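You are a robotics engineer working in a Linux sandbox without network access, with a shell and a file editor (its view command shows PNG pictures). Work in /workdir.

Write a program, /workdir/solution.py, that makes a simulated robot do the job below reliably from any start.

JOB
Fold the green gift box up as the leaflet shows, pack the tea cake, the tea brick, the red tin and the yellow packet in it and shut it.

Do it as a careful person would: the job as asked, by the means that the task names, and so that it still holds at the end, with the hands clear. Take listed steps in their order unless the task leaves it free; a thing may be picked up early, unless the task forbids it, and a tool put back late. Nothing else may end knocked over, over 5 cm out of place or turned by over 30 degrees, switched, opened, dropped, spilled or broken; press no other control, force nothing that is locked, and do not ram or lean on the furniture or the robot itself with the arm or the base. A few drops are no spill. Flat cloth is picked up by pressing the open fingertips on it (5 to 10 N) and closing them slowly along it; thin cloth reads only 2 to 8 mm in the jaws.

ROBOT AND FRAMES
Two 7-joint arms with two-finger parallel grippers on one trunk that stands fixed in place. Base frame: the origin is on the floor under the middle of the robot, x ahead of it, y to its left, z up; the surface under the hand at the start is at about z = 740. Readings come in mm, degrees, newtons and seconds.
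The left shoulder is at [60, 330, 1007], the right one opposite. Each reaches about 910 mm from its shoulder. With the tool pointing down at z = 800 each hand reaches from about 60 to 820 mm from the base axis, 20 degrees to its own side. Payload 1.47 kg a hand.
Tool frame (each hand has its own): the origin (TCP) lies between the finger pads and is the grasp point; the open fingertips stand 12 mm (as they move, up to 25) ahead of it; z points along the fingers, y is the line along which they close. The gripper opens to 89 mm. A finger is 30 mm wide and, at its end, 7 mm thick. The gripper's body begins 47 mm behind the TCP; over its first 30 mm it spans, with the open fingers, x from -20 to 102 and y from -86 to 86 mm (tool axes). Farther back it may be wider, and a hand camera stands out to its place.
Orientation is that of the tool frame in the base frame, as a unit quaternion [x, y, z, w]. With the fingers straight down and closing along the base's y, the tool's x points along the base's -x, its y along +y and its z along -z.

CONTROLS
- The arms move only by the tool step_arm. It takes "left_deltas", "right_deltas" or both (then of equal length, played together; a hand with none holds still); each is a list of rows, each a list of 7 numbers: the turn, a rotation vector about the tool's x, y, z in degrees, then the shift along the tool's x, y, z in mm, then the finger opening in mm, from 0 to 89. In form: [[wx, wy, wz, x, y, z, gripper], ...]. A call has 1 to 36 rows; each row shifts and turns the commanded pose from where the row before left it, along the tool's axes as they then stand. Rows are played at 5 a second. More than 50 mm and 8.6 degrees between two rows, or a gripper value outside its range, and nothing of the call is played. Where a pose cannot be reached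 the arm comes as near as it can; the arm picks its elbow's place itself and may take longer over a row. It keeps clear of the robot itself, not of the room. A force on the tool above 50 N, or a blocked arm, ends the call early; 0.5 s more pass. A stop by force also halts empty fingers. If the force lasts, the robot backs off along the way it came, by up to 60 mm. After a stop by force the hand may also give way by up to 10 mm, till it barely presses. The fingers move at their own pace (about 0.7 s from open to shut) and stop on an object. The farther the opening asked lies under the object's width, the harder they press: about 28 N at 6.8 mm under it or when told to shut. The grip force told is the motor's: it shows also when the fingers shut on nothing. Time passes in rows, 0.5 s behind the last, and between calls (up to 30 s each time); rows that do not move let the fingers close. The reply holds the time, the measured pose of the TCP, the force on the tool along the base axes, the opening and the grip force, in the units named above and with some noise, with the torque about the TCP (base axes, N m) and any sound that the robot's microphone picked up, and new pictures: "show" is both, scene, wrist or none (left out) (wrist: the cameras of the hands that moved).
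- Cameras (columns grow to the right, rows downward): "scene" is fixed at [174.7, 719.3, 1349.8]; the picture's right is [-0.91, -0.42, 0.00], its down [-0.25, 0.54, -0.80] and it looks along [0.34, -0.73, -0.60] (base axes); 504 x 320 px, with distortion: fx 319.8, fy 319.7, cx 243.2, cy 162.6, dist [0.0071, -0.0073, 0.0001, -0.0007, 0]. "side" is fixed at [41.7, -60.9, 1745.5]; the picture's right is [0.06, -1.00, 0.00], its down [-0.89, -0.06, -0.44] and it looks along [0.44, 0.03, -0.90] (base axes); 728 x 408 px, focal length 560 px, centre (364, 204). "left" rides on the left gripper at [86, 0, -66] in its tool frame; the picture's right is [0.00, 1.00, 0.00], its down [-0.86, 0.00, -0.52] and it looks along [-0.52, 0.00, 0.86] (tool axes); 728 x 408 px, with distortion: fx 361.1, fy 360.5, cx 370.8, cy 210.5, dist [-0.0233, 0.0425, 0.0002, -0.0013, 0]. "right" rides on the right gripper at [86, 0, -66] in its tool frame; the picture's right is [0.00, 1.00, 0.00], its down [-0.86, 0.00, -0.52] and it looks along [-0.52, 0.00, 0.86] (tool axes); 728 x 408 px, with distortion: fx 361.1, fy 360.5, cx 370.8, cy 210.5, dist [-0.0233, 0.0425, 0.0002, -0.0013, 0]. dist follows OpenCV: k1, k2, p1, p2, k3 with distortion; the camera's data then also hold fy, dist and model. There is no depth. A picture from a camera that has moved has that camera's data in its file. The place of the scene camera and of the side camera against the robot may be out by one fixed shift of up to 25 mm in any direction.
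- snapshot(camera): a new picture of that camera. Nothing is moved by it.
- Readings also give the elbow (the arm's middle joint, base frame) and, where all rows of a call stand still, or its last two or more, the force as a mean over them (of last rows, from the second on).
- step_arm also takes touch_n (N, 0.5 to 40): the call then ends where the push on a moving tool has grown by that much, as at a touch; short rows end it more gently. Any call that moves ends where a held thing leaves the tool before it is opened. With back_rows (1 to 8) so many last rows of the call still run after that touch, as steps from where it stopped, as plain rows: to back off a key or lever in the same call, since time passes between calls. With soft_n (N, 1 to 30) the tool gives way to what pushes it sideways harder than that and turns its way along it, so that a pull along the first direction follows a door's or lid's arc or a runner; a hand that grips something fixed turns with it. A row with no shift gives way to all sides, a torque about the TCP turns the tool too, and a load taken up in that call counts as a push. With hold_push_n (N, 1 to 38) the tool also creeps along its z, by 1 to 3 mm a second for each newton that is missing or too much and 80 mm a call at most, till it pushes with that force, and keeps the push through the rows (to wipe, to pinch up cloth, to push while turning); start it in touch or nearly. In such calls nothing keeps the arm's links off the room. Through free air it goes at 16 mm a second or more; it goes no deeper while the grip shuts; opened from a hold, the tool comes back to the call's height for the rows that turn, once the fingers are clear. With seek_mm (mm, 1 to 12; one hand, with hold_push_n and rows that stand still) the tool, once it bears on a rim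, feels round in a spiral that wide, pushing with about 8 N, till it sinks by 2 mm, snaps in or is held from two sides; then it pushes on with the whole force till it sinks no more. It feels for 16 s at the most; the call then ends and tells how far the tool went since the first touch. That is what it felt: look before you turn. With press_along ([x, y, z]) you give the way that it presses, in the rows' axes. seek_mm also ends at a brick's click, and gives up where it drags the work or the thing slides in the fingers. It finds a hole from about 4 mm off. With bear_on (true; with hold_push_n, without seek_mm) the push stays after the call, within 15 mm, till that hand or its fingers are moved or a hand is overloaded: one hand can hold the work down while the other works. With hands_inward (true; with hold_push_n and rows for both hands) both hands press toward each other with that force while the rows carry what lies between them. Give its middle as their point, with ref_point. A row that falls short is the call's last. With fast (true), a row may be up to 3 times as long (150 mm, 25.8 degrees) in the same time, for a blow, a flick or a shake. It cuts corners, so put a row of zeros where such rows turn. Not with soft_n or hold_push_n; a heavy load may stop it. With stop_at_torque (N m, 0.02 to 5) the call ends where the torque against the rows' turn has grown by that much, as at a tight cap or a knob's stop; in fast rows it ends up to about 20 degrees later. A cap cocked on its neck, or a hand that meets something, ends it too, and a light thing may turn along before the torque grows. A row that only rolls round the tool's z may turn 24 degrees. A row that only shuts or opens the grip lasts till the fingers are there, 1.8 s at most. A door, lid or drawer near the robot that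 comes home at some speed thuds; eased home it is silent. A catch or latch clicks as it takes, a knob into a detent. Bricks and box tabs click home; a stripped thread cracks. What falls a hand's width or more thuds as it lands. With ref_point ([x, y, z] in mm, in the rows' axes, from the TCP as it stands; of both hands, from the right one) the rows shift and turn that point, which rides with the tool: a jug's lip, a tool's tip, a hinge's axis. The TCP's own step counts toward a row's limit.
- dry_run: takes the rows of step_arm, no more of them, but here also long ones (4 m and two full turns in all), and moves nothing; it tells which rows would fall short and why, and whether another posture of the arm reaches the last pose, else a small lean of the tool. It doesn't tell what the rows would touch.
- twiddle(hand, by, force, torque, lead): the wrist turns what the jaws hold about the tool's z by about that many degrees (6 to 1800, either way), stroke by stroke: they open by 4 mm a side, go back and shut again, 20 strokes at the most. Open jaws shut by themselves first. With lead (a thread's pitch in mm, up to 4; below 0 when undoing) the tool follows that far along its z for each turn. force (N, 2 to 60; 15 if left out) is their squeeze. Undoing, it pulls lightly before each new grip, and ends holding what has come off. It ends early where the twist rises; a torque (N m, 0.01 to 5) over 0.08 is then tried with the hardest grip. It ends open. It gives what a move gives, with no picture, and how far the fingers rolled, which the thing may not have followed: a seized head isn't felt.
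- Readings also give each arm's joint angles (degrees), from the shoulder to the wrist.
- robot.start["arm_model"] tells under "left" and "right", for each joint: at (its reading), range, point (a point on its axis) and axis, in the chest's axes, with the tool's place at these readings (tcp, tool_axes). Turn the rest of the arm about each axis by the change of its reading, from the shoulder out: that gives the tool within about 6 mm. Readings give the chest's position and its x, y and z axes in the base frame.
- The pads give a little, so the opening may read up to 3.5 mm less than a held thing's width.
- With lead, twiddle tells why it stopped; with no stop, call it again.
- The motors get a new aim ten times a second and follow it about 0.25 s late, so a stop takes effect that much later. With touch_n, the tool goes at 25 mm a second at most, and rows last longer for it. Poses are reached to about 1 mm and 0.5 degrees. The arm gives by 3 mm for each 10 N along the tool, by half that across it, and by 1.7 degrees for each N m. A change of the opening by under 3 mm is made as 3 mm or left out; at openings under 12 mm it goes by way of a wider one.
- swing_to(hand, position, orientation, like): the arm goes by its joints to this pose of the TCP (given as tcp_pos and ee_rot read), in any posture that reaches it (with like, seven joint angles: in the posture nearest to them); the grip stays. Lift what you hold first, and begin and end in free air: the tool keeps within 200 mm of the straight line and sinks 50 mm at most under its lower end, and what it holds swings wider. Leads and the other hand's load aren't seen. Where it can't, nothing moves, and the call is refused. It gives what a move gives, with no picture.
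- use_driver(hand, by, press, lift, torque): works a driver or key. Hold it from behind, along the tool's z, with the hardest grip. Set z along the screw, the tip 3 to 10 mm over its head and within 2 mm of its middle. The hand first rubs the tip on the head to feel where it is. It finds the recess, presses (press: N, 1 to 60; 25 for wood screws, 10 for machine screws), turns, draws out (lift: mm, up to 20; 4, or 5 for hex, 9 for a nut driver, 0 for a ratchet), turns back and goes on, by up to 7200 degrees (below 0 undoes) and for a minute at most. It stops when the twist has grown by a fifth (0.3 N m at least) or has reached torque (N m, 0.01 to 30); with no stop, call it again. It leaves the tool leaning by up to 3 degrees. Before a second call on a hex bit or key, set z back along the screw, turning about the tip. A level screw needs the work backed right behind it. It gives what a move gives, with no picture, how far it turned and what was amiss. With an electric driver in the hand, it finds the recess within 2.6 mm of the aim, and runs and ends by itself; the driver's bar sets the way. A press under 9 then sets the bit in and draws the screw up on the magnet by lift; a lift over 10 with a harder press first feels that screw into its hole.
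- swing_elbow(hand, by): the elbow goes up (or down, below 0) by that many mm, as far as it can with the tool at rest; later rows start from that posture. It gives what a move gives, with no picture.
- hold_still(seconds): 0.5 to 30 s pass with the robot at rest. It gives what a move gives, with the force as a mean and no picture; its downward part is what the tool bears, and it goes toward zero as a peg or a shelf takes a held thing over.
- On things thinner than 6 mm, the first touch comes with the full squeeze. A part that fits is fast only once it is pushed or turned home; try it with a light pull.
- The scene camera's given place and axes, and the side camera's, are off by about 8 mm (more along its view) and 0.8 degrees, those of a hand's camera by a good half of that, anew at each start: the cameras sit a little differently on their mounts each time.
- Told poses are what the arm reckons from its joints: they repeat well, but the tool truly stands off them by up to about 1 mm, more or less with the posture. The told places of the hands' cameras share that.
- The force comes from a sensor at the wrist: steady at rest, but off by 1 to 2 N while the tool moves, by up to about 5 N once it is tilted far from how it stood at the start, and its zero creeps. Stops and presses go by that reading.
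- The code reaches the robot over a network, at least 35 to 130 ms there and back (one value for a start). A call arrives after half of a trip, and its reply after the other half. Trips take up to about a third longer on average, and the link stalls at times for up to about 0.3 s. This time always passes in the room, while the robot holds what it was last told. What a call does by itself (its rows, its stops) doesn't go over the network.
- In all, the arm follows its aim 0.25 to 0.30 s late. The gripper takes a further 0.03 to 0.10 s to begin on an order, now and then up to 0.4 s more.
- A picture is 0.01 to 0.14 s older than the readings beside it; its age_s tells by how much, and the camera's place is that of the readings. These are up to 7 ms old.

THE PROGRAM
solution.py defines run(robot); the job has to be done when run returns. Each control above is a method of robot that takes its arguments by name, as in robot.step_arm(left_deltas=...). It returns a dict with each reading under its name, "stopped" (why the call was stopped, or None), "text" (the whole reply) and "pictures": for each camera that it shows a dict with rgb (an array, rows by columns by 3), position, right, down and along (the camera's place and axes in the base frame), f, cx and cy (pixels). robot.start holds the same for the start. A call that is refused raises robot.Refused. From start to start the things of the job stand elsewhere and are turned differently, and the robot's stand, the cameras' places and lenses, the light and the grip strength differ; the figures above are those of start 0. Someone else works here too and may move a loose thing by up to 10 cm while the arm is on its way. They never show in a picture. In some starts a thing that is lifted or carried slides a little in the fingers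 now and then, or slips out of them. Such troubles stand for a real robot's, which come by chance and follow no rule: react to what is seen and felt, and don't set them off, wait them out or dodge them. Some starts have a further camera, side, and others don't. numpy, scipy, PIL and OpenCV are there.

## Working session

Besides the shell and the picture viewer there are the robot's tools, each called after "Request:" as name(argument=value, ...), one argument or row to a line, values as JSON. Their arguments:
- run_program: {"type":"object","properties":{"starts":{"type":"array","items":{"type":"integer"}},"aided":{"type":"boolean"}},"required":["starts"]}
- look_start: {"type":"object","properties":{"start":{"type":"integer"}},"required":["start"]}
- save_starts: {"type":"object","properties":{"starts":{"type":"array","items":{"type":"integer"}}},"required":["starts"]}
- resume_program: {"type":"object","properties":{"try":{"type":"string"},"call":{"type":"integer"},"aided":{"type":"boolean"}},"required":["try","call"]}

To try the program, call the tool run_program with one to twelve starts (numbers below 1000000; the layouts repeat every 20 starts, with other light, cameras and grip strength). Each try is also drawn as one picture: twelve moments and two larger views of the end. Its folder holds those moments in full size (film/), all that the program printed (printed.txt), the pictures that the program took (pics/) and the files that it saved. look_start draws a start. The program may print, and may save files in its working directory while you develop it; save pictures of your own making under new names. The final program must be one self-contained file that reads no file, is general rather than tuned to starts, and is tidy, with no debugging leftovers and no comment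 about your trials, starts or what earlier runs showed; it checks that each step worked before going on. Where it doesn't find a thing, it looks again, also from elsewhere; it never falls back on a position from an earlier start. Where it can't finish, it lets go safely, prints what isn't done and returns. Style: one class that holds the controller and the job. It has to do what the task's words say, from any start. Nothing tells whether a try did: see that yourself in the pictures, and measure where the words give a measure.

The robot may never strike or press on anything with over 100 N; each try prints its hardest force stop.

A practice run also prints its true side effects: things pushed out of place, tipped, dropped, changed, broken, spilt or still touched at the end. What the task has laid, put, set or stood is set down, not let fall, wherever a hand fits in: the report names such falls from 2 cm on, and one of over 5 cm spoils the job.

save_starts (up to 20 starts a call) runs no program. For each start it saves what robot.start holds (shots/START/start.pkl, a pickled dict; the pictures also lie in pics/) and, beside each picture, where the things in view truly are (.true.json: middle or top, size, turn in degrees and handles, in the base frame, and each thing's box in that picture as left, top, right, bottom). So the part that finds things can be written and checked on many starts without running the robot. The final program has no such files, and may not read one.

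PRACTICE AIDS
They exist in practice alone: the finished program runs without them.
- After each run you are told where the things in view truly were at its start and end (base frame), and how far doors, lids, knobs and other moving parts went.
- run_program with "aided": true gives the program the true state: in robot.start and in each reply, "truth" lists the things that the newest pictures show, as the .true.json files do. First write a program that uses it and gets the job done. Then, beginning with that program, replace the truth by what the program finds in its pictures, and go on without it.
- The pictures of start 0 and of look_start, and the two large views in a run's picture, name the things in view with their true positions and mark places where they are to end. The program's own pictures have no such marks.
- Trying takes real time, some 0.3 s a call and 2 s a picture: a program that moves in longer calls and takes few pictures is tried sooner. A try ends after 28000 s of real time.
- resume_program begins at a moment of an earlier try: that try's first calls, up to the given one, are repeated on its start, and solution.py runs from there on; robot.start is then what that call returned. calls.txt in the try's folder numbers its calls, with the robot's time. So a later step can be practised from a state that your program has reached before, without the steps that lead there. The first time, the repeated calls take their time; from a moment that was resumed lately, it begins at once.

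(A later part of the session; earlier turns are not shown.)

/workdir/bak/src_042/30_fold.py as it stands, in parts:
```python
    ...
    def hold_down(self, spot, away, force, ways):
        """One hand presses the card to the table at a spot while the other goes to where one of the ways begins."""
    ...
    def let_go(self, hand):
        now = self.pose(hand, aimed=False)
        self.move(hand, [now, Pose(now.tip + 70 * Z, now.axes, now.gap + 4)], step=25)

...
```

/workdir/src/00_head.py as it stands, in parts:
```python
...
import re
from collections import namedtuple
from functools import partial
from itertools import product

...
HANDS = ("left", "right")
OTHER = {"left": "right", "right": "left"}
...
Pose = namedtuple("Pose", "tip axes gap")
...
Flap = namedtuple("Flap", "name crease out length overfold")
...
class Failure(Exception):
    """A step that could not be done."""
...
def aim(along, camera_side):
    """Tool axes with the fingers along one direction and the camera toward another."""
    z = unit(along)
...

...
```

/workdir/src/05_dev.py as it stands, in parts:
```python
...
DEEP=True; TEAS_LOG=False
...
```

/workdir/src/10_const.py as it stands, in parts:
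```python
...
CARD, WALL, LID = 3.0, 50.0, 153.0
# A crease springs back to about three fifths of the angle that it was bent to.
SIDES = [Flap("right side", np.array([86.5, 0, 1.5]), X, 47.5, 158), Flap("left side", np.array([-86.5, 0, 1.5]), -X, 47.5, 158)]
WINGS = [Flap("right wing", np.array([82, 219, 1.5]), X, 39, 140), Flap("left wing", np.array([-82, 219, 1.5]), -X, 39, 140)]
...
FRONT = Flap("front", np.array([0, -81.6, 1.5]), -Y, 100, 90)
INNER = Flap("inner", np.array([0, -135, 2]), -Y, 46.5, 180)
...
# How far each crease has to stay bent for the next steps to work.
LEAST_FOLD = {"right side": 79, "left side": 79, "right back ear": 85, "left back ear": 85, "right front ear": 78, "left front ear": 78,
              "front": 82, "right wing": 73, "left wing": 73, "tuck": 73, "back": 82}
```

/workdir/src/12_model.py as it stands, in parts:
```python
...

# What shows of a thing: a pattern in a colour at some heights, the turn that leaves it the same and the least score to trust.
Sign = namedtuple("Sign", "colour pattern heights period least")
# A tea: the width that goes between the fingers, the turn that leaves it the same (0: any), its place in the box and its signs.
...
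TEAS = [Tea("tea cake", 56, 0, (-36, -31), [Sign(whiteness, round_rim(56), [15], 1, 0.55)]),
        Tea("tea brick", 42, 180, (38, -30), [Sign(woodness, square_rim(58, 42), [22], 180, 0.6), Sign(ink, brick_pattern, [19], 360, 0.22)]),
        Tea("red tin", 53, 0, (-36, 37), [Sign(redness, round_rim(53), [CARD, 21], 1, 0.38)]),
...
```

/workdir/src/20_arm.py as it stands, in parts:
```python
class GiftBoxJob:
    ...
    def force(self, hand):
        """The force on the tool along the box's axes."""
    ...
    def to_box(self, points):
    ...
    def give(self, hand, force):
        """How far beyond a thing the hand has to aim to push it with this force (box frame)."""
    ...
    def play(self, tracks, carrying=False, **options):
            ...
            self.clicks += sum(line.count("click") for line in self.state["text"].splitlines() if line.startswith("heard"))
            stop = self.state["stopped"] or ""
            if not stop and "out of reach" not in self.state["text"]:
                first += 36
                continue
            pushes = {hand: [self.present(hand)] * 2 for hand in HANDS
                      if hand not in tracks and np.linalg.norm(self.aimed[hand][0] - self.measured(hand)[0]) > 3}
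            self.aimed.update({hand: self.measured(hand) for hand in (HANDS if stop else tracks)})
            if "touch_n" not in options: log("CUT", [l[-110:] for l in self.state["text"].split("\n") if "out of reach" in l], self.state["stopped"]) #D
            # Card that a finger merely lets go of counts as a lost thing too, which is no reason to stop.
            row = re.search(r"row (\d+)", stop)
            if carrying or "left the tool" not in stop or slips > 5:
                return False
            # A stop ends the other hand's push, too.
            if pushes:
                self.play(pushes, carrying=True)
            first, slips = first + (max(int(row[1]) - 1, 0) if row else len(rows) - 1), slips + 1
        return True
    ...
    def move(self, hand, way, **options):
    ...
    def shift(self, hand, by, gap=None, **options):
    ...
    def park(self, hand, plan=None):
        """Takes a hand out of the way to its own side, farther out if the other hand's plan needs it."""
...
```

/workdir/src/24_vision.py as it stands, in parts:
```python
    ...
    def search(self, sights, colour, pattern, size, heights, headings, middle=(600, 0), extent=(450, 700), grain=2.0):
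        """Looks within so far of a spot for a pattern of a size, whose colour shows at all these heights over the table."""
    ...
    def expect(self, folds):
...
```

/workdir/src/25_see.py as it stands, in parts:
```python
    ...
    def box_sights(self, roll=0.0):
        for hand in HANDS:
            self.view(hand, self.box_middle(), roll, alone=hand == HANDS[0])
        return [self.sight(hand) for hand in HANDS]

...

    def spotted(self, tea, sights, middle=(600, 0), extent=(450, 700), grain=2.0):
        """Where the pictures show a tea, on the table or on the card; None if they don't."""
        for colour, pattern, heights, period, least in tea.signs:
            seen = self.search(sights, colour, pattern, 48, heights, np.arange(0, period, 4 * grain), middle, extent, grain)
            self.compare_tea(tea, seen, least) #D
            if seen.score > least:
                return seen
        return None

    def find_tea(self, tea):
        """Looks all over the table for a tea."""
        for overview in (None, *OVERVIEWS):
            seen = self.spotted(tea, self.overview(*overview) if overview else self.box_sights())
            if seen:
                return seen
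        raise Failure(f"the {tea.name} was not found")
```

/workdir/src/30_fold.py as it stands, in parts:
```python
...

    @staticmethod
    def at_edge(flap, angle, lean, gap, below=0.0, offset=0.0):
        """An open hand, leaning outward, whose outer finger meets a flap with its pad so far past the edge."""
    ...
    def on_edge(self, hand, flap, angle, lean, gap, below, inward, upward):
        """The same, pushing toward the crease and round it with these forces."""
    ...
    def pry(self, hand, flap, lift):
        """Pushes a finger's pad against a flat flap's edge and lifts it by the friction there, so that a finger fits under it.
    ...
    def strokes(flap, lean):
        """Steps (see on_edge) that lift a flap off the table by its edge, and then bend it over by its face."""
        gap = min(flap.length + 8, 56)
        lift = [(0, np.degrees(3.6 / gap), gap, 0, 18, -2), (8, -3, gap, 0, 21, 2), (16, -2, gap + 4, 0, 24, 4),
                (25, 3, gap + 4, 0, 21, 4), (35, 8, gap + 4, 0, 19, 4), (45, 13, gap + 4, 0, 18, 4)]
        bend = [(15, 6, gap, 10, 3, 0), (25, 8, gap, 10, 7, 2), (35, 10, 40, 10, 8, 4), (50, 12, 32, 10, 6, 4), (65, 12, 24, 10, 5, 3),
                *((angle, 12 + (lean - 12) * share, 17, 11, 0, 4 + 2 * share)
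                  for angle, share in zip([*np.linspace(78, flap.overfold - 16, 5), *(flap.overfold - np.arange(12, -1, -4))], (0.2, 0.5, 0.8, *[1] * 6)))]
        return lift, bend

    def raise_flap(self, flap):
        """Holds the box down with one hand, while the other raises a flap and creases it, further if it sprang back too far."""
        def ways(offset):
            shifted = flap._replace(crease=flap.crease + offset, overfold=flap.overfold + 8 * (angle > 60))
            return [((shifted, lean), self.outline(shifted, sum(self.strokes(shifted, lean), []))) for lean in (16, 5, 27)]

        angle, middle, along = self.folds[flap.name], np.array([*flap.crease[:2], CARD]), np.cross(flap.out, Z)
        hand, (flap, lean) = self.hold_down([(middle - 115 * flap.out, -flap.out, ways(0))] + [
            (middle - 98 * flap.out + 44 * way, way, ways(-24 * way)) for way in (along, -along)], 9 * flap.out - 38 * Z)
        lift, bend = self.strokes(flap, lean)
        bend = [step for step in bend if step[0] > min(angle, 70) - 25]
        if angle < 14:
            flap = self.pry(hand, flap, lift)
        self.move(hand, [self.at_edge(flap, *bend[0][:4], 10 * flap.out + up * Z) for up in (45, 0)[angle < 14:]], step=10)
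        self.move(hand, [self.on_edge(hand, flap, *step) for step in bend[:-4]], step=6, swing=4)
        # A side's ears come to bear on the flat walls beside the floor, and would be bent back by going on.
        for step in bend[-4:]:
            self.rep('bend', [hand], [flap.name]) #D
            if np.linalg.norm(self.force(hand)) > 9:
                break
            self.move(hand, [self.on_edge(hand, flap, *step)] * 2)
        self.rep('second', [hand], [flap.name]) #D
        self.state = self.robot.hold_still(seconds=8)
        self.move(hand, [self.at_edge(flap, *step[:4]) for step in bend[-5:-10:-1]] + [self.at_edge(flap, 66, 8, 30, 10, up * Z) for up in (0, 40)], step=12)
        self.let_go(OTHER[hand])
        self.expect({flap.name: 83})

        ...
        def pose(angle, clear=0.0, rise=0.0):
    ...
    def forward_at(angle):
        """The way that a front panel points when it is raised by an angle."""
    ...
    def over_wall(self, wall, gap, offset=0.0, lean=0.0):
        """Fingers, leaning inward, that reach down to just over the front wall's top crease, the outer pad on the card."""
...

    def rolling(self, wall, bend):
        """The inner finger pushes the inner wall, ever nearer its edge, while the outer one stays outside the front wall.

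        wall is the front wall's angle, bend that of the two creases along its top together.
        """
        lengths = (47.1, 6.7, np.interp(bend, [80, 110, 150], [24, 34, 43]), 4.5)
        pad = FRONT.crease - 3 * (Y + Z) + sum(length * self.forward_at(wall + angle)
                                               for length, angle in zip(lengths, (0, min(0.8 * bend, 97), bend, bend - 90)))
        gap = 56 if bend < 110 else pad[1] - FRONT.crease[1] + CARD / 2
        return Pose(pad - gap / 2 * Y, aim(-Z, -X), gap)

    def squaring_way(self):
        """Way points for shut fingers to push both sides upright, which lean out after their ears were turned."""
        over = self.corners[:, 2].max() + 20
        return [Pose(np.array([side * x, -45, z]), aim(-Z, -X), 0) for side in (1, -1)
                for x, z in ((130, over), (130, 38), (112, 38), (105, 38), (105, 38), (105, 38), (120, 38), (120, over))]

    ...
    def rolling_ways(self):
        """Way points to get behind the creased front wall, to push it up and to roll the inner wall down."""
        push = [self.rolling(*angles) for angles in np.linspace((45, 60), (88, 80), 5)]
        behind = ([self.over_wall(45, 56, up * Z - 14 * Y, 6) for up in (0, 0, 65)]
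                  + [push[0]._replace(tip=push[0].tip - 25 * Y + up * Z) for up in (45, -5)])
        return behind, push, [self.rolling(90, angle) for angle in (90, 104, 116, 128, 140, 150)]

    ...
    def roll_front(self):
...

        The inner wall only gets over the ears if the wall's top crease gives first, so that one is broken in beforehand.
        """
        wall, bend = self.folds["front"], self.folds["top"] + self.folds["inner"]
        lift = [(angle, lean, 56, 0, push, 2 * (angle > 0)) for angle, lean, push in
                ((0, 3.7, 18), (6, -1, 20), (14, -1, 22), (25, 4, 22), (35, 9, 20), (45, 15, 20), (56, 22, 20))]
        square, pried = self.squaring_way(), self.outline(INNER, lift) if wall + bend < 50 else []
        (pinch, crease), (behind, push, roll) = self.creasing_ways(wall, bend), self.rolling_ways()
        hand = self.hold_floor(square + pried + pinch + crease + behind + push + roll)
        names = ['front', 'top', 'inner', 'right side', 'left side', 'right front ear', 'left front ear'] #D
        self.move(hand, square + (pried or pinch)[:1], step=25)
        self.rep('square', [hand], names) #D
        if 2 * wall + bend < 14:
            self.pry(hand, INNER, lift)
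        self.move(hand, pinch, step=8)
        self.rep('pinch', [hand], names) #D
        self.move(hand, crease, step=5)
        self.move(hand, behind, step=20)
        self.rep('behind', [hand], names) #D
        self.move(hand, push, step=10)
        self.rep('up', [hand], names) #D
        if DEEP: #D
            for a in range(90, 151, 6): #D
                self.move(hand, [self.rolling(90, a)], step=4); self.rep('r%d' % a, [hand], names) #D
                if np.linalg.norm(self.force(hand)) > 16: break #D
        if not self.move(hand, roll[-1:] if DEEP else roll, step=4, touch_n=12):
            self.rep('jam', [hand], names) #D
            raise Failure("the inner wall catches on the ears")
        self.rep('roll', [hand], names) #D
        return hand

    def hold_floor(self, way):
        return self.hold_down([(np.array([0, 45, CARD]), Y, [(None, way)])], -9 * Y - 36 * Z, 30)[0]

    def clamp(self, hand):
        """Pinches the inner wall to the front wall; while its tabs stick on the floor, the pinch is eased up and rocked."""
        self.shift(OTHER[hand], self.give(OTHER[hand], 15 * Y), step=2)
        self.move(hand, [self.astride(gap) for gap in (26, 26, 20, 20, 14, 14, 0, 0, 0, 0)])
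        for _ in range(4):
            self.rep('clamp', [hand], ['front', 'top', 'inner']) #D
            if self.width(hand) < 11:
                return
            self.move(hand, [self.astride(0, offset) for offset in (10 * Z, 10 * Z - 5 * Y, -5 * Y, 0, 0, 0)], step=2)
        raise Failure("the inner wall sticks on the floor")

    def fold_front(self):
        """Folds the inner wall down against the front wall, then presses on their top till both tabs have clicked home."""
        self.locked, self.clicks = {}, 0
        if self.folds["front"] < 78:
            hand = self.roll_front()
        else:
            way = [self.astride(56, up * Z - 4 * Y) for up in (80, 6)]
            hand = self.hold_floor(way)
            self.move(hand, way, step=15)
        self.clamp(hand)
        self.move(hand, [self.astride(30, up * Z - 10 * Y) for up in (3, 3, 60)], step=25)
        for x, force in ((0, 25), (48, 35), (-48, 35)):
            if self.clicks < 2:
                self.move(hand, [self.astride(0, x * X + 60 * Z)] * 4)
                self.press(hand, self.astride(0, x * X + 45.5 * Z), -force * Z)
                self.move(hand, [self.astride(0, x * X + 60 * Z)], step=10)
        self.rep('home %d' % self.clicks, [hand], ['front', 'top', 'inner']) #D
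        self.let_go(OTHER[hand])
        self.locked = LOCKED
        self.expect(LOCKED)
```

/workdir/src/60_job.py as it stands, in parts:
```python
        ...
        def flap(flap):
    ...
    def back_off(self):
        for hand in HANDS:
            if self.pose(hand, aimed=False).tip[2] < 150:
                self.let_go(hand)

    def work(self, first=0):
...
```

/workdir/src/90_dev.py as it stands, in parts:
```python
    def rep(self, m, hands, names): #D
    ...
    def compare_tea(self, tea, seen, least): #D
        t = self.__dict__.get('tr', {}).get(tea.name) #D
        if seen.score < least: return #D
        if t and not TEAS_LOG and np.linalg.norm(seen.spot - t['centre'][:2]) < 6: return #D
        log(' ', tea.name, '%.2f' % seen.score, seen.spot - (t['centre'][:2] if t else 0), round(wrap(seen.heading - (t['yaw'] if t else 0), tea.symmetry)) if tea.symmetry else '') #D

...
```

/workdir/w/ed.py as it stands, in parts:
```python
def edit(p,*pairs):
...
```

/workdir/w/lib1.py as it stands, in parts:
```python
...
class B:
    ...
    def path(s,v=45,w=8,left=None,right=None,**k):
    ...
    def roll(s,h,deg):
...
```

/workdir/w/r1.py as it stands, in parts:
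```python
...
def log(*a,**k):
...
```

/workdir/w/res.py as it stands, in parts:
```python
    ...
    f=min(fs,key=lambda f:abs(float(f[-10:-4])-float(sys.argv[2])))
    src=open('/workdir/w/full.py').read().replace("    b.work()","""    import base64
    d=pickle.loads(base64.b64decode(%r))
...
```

```bash
cd /workdir/w; rm ../src/95_exp.py; python3 - <<'E'
import sys; sys.path.insert(0,'/workdir/w')
from ed import edit
edit('10_const.py',('X, 47.5, 158), Flap("left side", np.array([-86.5, 0, 1.5]), -X, 47.5, 158)]','X, 47.5, 153), Flap("left side", np.array([-86.5, 0, 1.5]), -X, 47.5, 153)]'),
 ('LEAST_FOLD = {"right side": 79, "left side": 79,','LEAST_FOLD = {"right side": 86, "left side": 86,'))
edit('30_fold.py',
 (("        bend = [(15, 6, gap","        return lift, bend"),'''        # Beyond 140 degrees a side's ears bear on the floor, and it takes more force.
        bend = [(15, 6, gap, 10, 3, 0), (25, 8, gap, 10, 7, 2), (35, 10, 40, 10, 8, 4), (50, 12, 32, 10, 6, 4), (65, 12, 24, 10, 5, 3),
                *((angle, 12 + (lean - 12) * share, 17, 11 - share, 0, 4 + 2 * share + np.clip(angle - 140, 0, 5))
                  for angle, share in zip([*np.linspace(78, 124, 5), *np.linspace(132, flap.overfold, 3)], (0.2, 0.5, 0.8, *[1] * 5)))]
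'''),
 (("        self.move(hand, [self.on_edge(hand, flap, *step) for step in bend[:-4]]","        self.rep('second'"),'''        self.move(hand, [self.on_edge(hand, flap, *step) for step in bend[:-3]], step=6, swing=4)
        self.move(hand, [self.on_edge(hand, flap, *step) for step in bend[-3:]], step=1.5)
'''),
 ("""for step in bend[-5:-10:-1]] + [self.at_edge(flap, 66, 8, 30, 10, up * Z) for up in (0, 40)], step=12)
        self.let_go(OTHER[hand])
        self.expect({flap.name: 83})""","""for step in bend[-4:-9:-1]], step=5)
        self.move(hand, [self.at_edge(flap, 66, 8, 30, 10, up * Z) for up in (0, 40)], step=12)
        self.let_go(OTHER[hand])
        self.expect({flap.name: 0.6 * flap.overfold})"""),
 (("    def rolling(self, wall, bend):","    def squaring_way"),'''    def rolling(self, wall, bend):
        """The inner finger pushes the inner wall with the edge of its pad, while the outer one backs the front wall.

        wall is the front wall's angle, bend that of the two creases along its top together.
        """
        lengths = (47.1, 6.7, np.interp(bend, [80, 110, 150], [24, 34, 43]), 4.5)
        pad = FRONT.crease - 3 * (Y + Z) + sum(length * self.forward_at(wall + angle)
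                                               for length, angle in zip(lengths, (0, min(0.8 * bend, 97), bend, bend - 90)))
        lean, inward = np.interp(bend, [60, 80, 98, 140], [10, 22, 22, 0]), self.forward_at(wall + 90)
        across = self.forward_at(180 - lean)
        gap = ((pad - FRONT.crease) @ inward + CARD / 2) / (across @ inward)
        return Pose(pad - gap / 2 * across, aim(self.forward_at(270 - lean), -X), gap)

'''),
 (("        push = [self.rolling(*angles)","    @staticmethod\n    def astride"),'''        push = [self.rolling(*angles) for angles in ((45, 60), (58, 70), (70, 78), (80, 83), (87, 86))]
        behind = ([self.over_wall(45, 56, up * Z - 14 * Y, 6) for up in (0, 0, 65)]
                  + [push[0]._replace(tip=push[0].tip - 25 * Y + up * Z) for up in (45, -5)])
        return behind, push, [self.rolling(*angles) for angles in ((88, 94), (88, 104), (88, 116), (89, 128), (90, 140), (90, 150))]

'''),
 (("        if DEEP: #D\n            for a in range(90, 151","            self.rep('jam'"),'''        if DEEP: #D
            for p in roll[:-1]: #D
                self.move(hand, [p], step=4); self.rep('r', [hand], names) #D
                if np.linalg.norm(self.force(hand)) > 14: break #D
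        if not self.move(hand, roll[-1:] if DEEP else roll, step=4, touch_n=16):
'''),
 ("""            self.pry(hand, INNER, lift)
        self.move(hand, pinch, step=8)""","""            self.pry(hand, INNER, lift)
        self.shift(OTHER[hand], self.give(OTHER[hand], 9 * Y + 10 * Z), step=2)
        self.move(hand, pinch, step=8)"""),
 ("""            hand = self.hold_floor(way)
            self.move(hand, way, step=15)""","""            hand = self.hold_floor(way, -26 * Z)
            self.move(hand, way, step=15)"""),
 ("hand = self.hold_floor(square + pried + pinch + crease + behind + push + roll)","hand = self.hold_floor(square + pried + pinch + crease + behind + push + roll, -9 * Y - 36 * Z)"),
 ("""    def hold_floor(self, way):
        return self.hold_down([(np.array([0, 45, CARD]), Y, [(None, way)])], -9 * Y - 36 * Z, 30)[0]""","""    def hold_floor(self, way, force):
        return self.hold_down([(np.array([0, 45, CARD]), Y, [(None, way)])], force, 30)[0]"""),
 ("self.give(OTHER[hand], 15 * Y), step=2)","self.give(OTHER[hand], 6 * Y - 6 * Z), step=2)"),
 ("(112, 38), (105, 38), (105, 38), (105, 38), (120, 38)","(112, 38), (103.5, 38), (103.5, 38), (103.5, 38), (120, 38)"),
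)
edit('20_arm.py',
 ("""            if "touch_n" not in options: log("CUT",""","""            if "touch_n" not in options and "left the tool" not in stop: log("CUT","""),
 ("""            # Card that a finger merely""","""            if "limit" in stop and not carrying:
                raise Failure("a hand met too much resistance")
            # Card that a finger merely"""))
edit('00_head.py',("from collections import namedtuple\n","from collections import namedtuple\nfrom contextlib import suppress\n"))
edit('60_job.py',("""            if self.pose(hand, aimed=False).tip[2] < 150:
                self.let_go(hand)""","""            if self.pose(hand, aimed=False).tip[2] < 150:
                with suppress(Failure):
                    self.let_go(hand)"""),
 ("""        for hand in HANDS:
            self.park(hand)""","""        for hand in HANDS:
            with suppress(Failure):
                self.park(hand)"""))
edit('12_model.py',
 ("""# What shows of a thing: a pattern in a colour at some heights, the turn that leaves it the same and the least score to trust.
Sign = namedtuple("Sign", "colour pattern heights period least")""","""# What shows of a thing: a pattern in a colour at some heights, the turn that leaves it the same, the least score to trust
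# and whether it only shows against the green card.
Sign = namedtuple("Sign", "colour pattern heights period least on_card", defaults=[False])"""),
 ("[22], 180, 0.6), Sign(ink, brick_pattern, [19], 360, 0.22)])","[22], 180, 0.6, True),\n                                               Sign(ink, brick_pattern, [19], 360, 0.22)])"))
edit('25_see.py',
 (("    def spotted(","    def find_tea"),'''    def on_card(self, spot):
        x, y, _ = self.to_box([*spot, 0])
        return abs(x) < 72 and -75 < y < 275

    def spotted(self, tea, sights, middle=(540, 0), extent=(360, 700), grain=2.0):
        """Where the pictures show a tea, on the table or on the card; None if they don't."""
        near = max(middle[0] - extent[0], self.table_edge - 10)
        middle, extent = ((near + middle[0] + extent[0]) / 2, middle[1]), ((middle[0] + extent[0] - near) / 2, extent[1])
        for colour, pattern, heights, period, least, needs_card in tea.signs:
            seen = self.search(sights, colour, pattern, 48, heights, np.arange(0, period, 4 * grain), middle, extent, grain)
            if seen.score > least and seen.spot[0] > self.table_edge + 12 and (not needs_card or self.on_card(seen.spot)):
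                self.compare_tea(tea, seen, least) #D
                return seen
        return None

'''))
edit('90_dev.py',("        if t and not TEAS_LOG and","        if not t and not TEAS_LOG and tea.name in self.teas and np.linalg.norm(seen.spot - self.teas[tea.name].spot) < 8: return #D\n        if t and not TEAS_LOG and"))
E
grep -n "stopped in row" ../runs/057*/printed.txt | cut -c1-200 | head -3; sed -i 's/^J.force=.*/def frc(s,h):\n    s._n=getattr(s,"_n",0)+1; return 16*getattr(s,"_out",S.Z*0)+(s._n%3)*2*S.Z\nJ.force=frc/' r1.py; sh ../mk.sh w/full.py; (timeout 500 python3 r1.py 0 1 2 3 4 5 6 7 8 9 > o1.txt 2>&1 &  timeout 500 python3 r1.py 10 11 12 13 14 15 16 17 18 19 > o2.txt 2>&1; wait); cat o1.txt o2.txt
```

```text
../runs/057_start41/printed.txt:21:CUT [] stopped in row 3 (left hand): the held thing left the tool; the commanded pose is now the measured one
../runs/057_start41/printed.txt:141:CUT [] stopped in row 28 (right hand): the force on the tool passed its limit at 50 N (the readings are from after the stop); the commanded pose is now the measured
0 room (-15,0,-15) 31s/712
1 room (-15,30,0) 26s/717
2 room (0,0,0) 30s/689
3 room (0,0,0) 32s/680
4 room (-120,0,0) cket>110 36s/744
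5 room (-60,0,0) 34s/718
6 room (75,-60,-5) 36s/706
7 room (0,0,0) 33s/683
8 room (-60,0,0) cket>71 | be !1 34s/733
9 room (0,0,0) 32s/686
10 room (0,0,0) 34s/682
11 room (-120,0,0) 24s/728
12 room (-45,0,0) cket>50 37s/729
13 room (0,0,0) | fe 14(22,10,73;010) 34s/675
14 room (15,0,20) rick>50 32s/730
15 room (-45,0,0) | pack p5 38s/723
16 room (-60,-30,0) rick>50 35s/741
17 room (30,0,0) rick>45 | sides 13(22,16,46;210) 42s/717
18 room (0,0,0) cket>90 35s/713
19 room (-15,0,5) 30s/717
```

```bash
cd /workdir; grep -rhoE "stopped in row [0-9]+ \([a-z]+ hand\): [^;]*" runs/*/printed.txt | sed -E 's/[0-9]+(\.[0-9]+)?/N/g' | sort | uniq -c; cp solution.py bak/full_0920.py
```

```text
     21 stopped in row N (left hand): the held thing left the tool
     18 stopped in row N (right hand): the force on the tool changed by as much as was asked
      3 stopped in row N (right hand): the force on the tool passed its limit at N N (the readings are from after the stop)
      6 stopped in row N (right hand): the held thing left the tool
```

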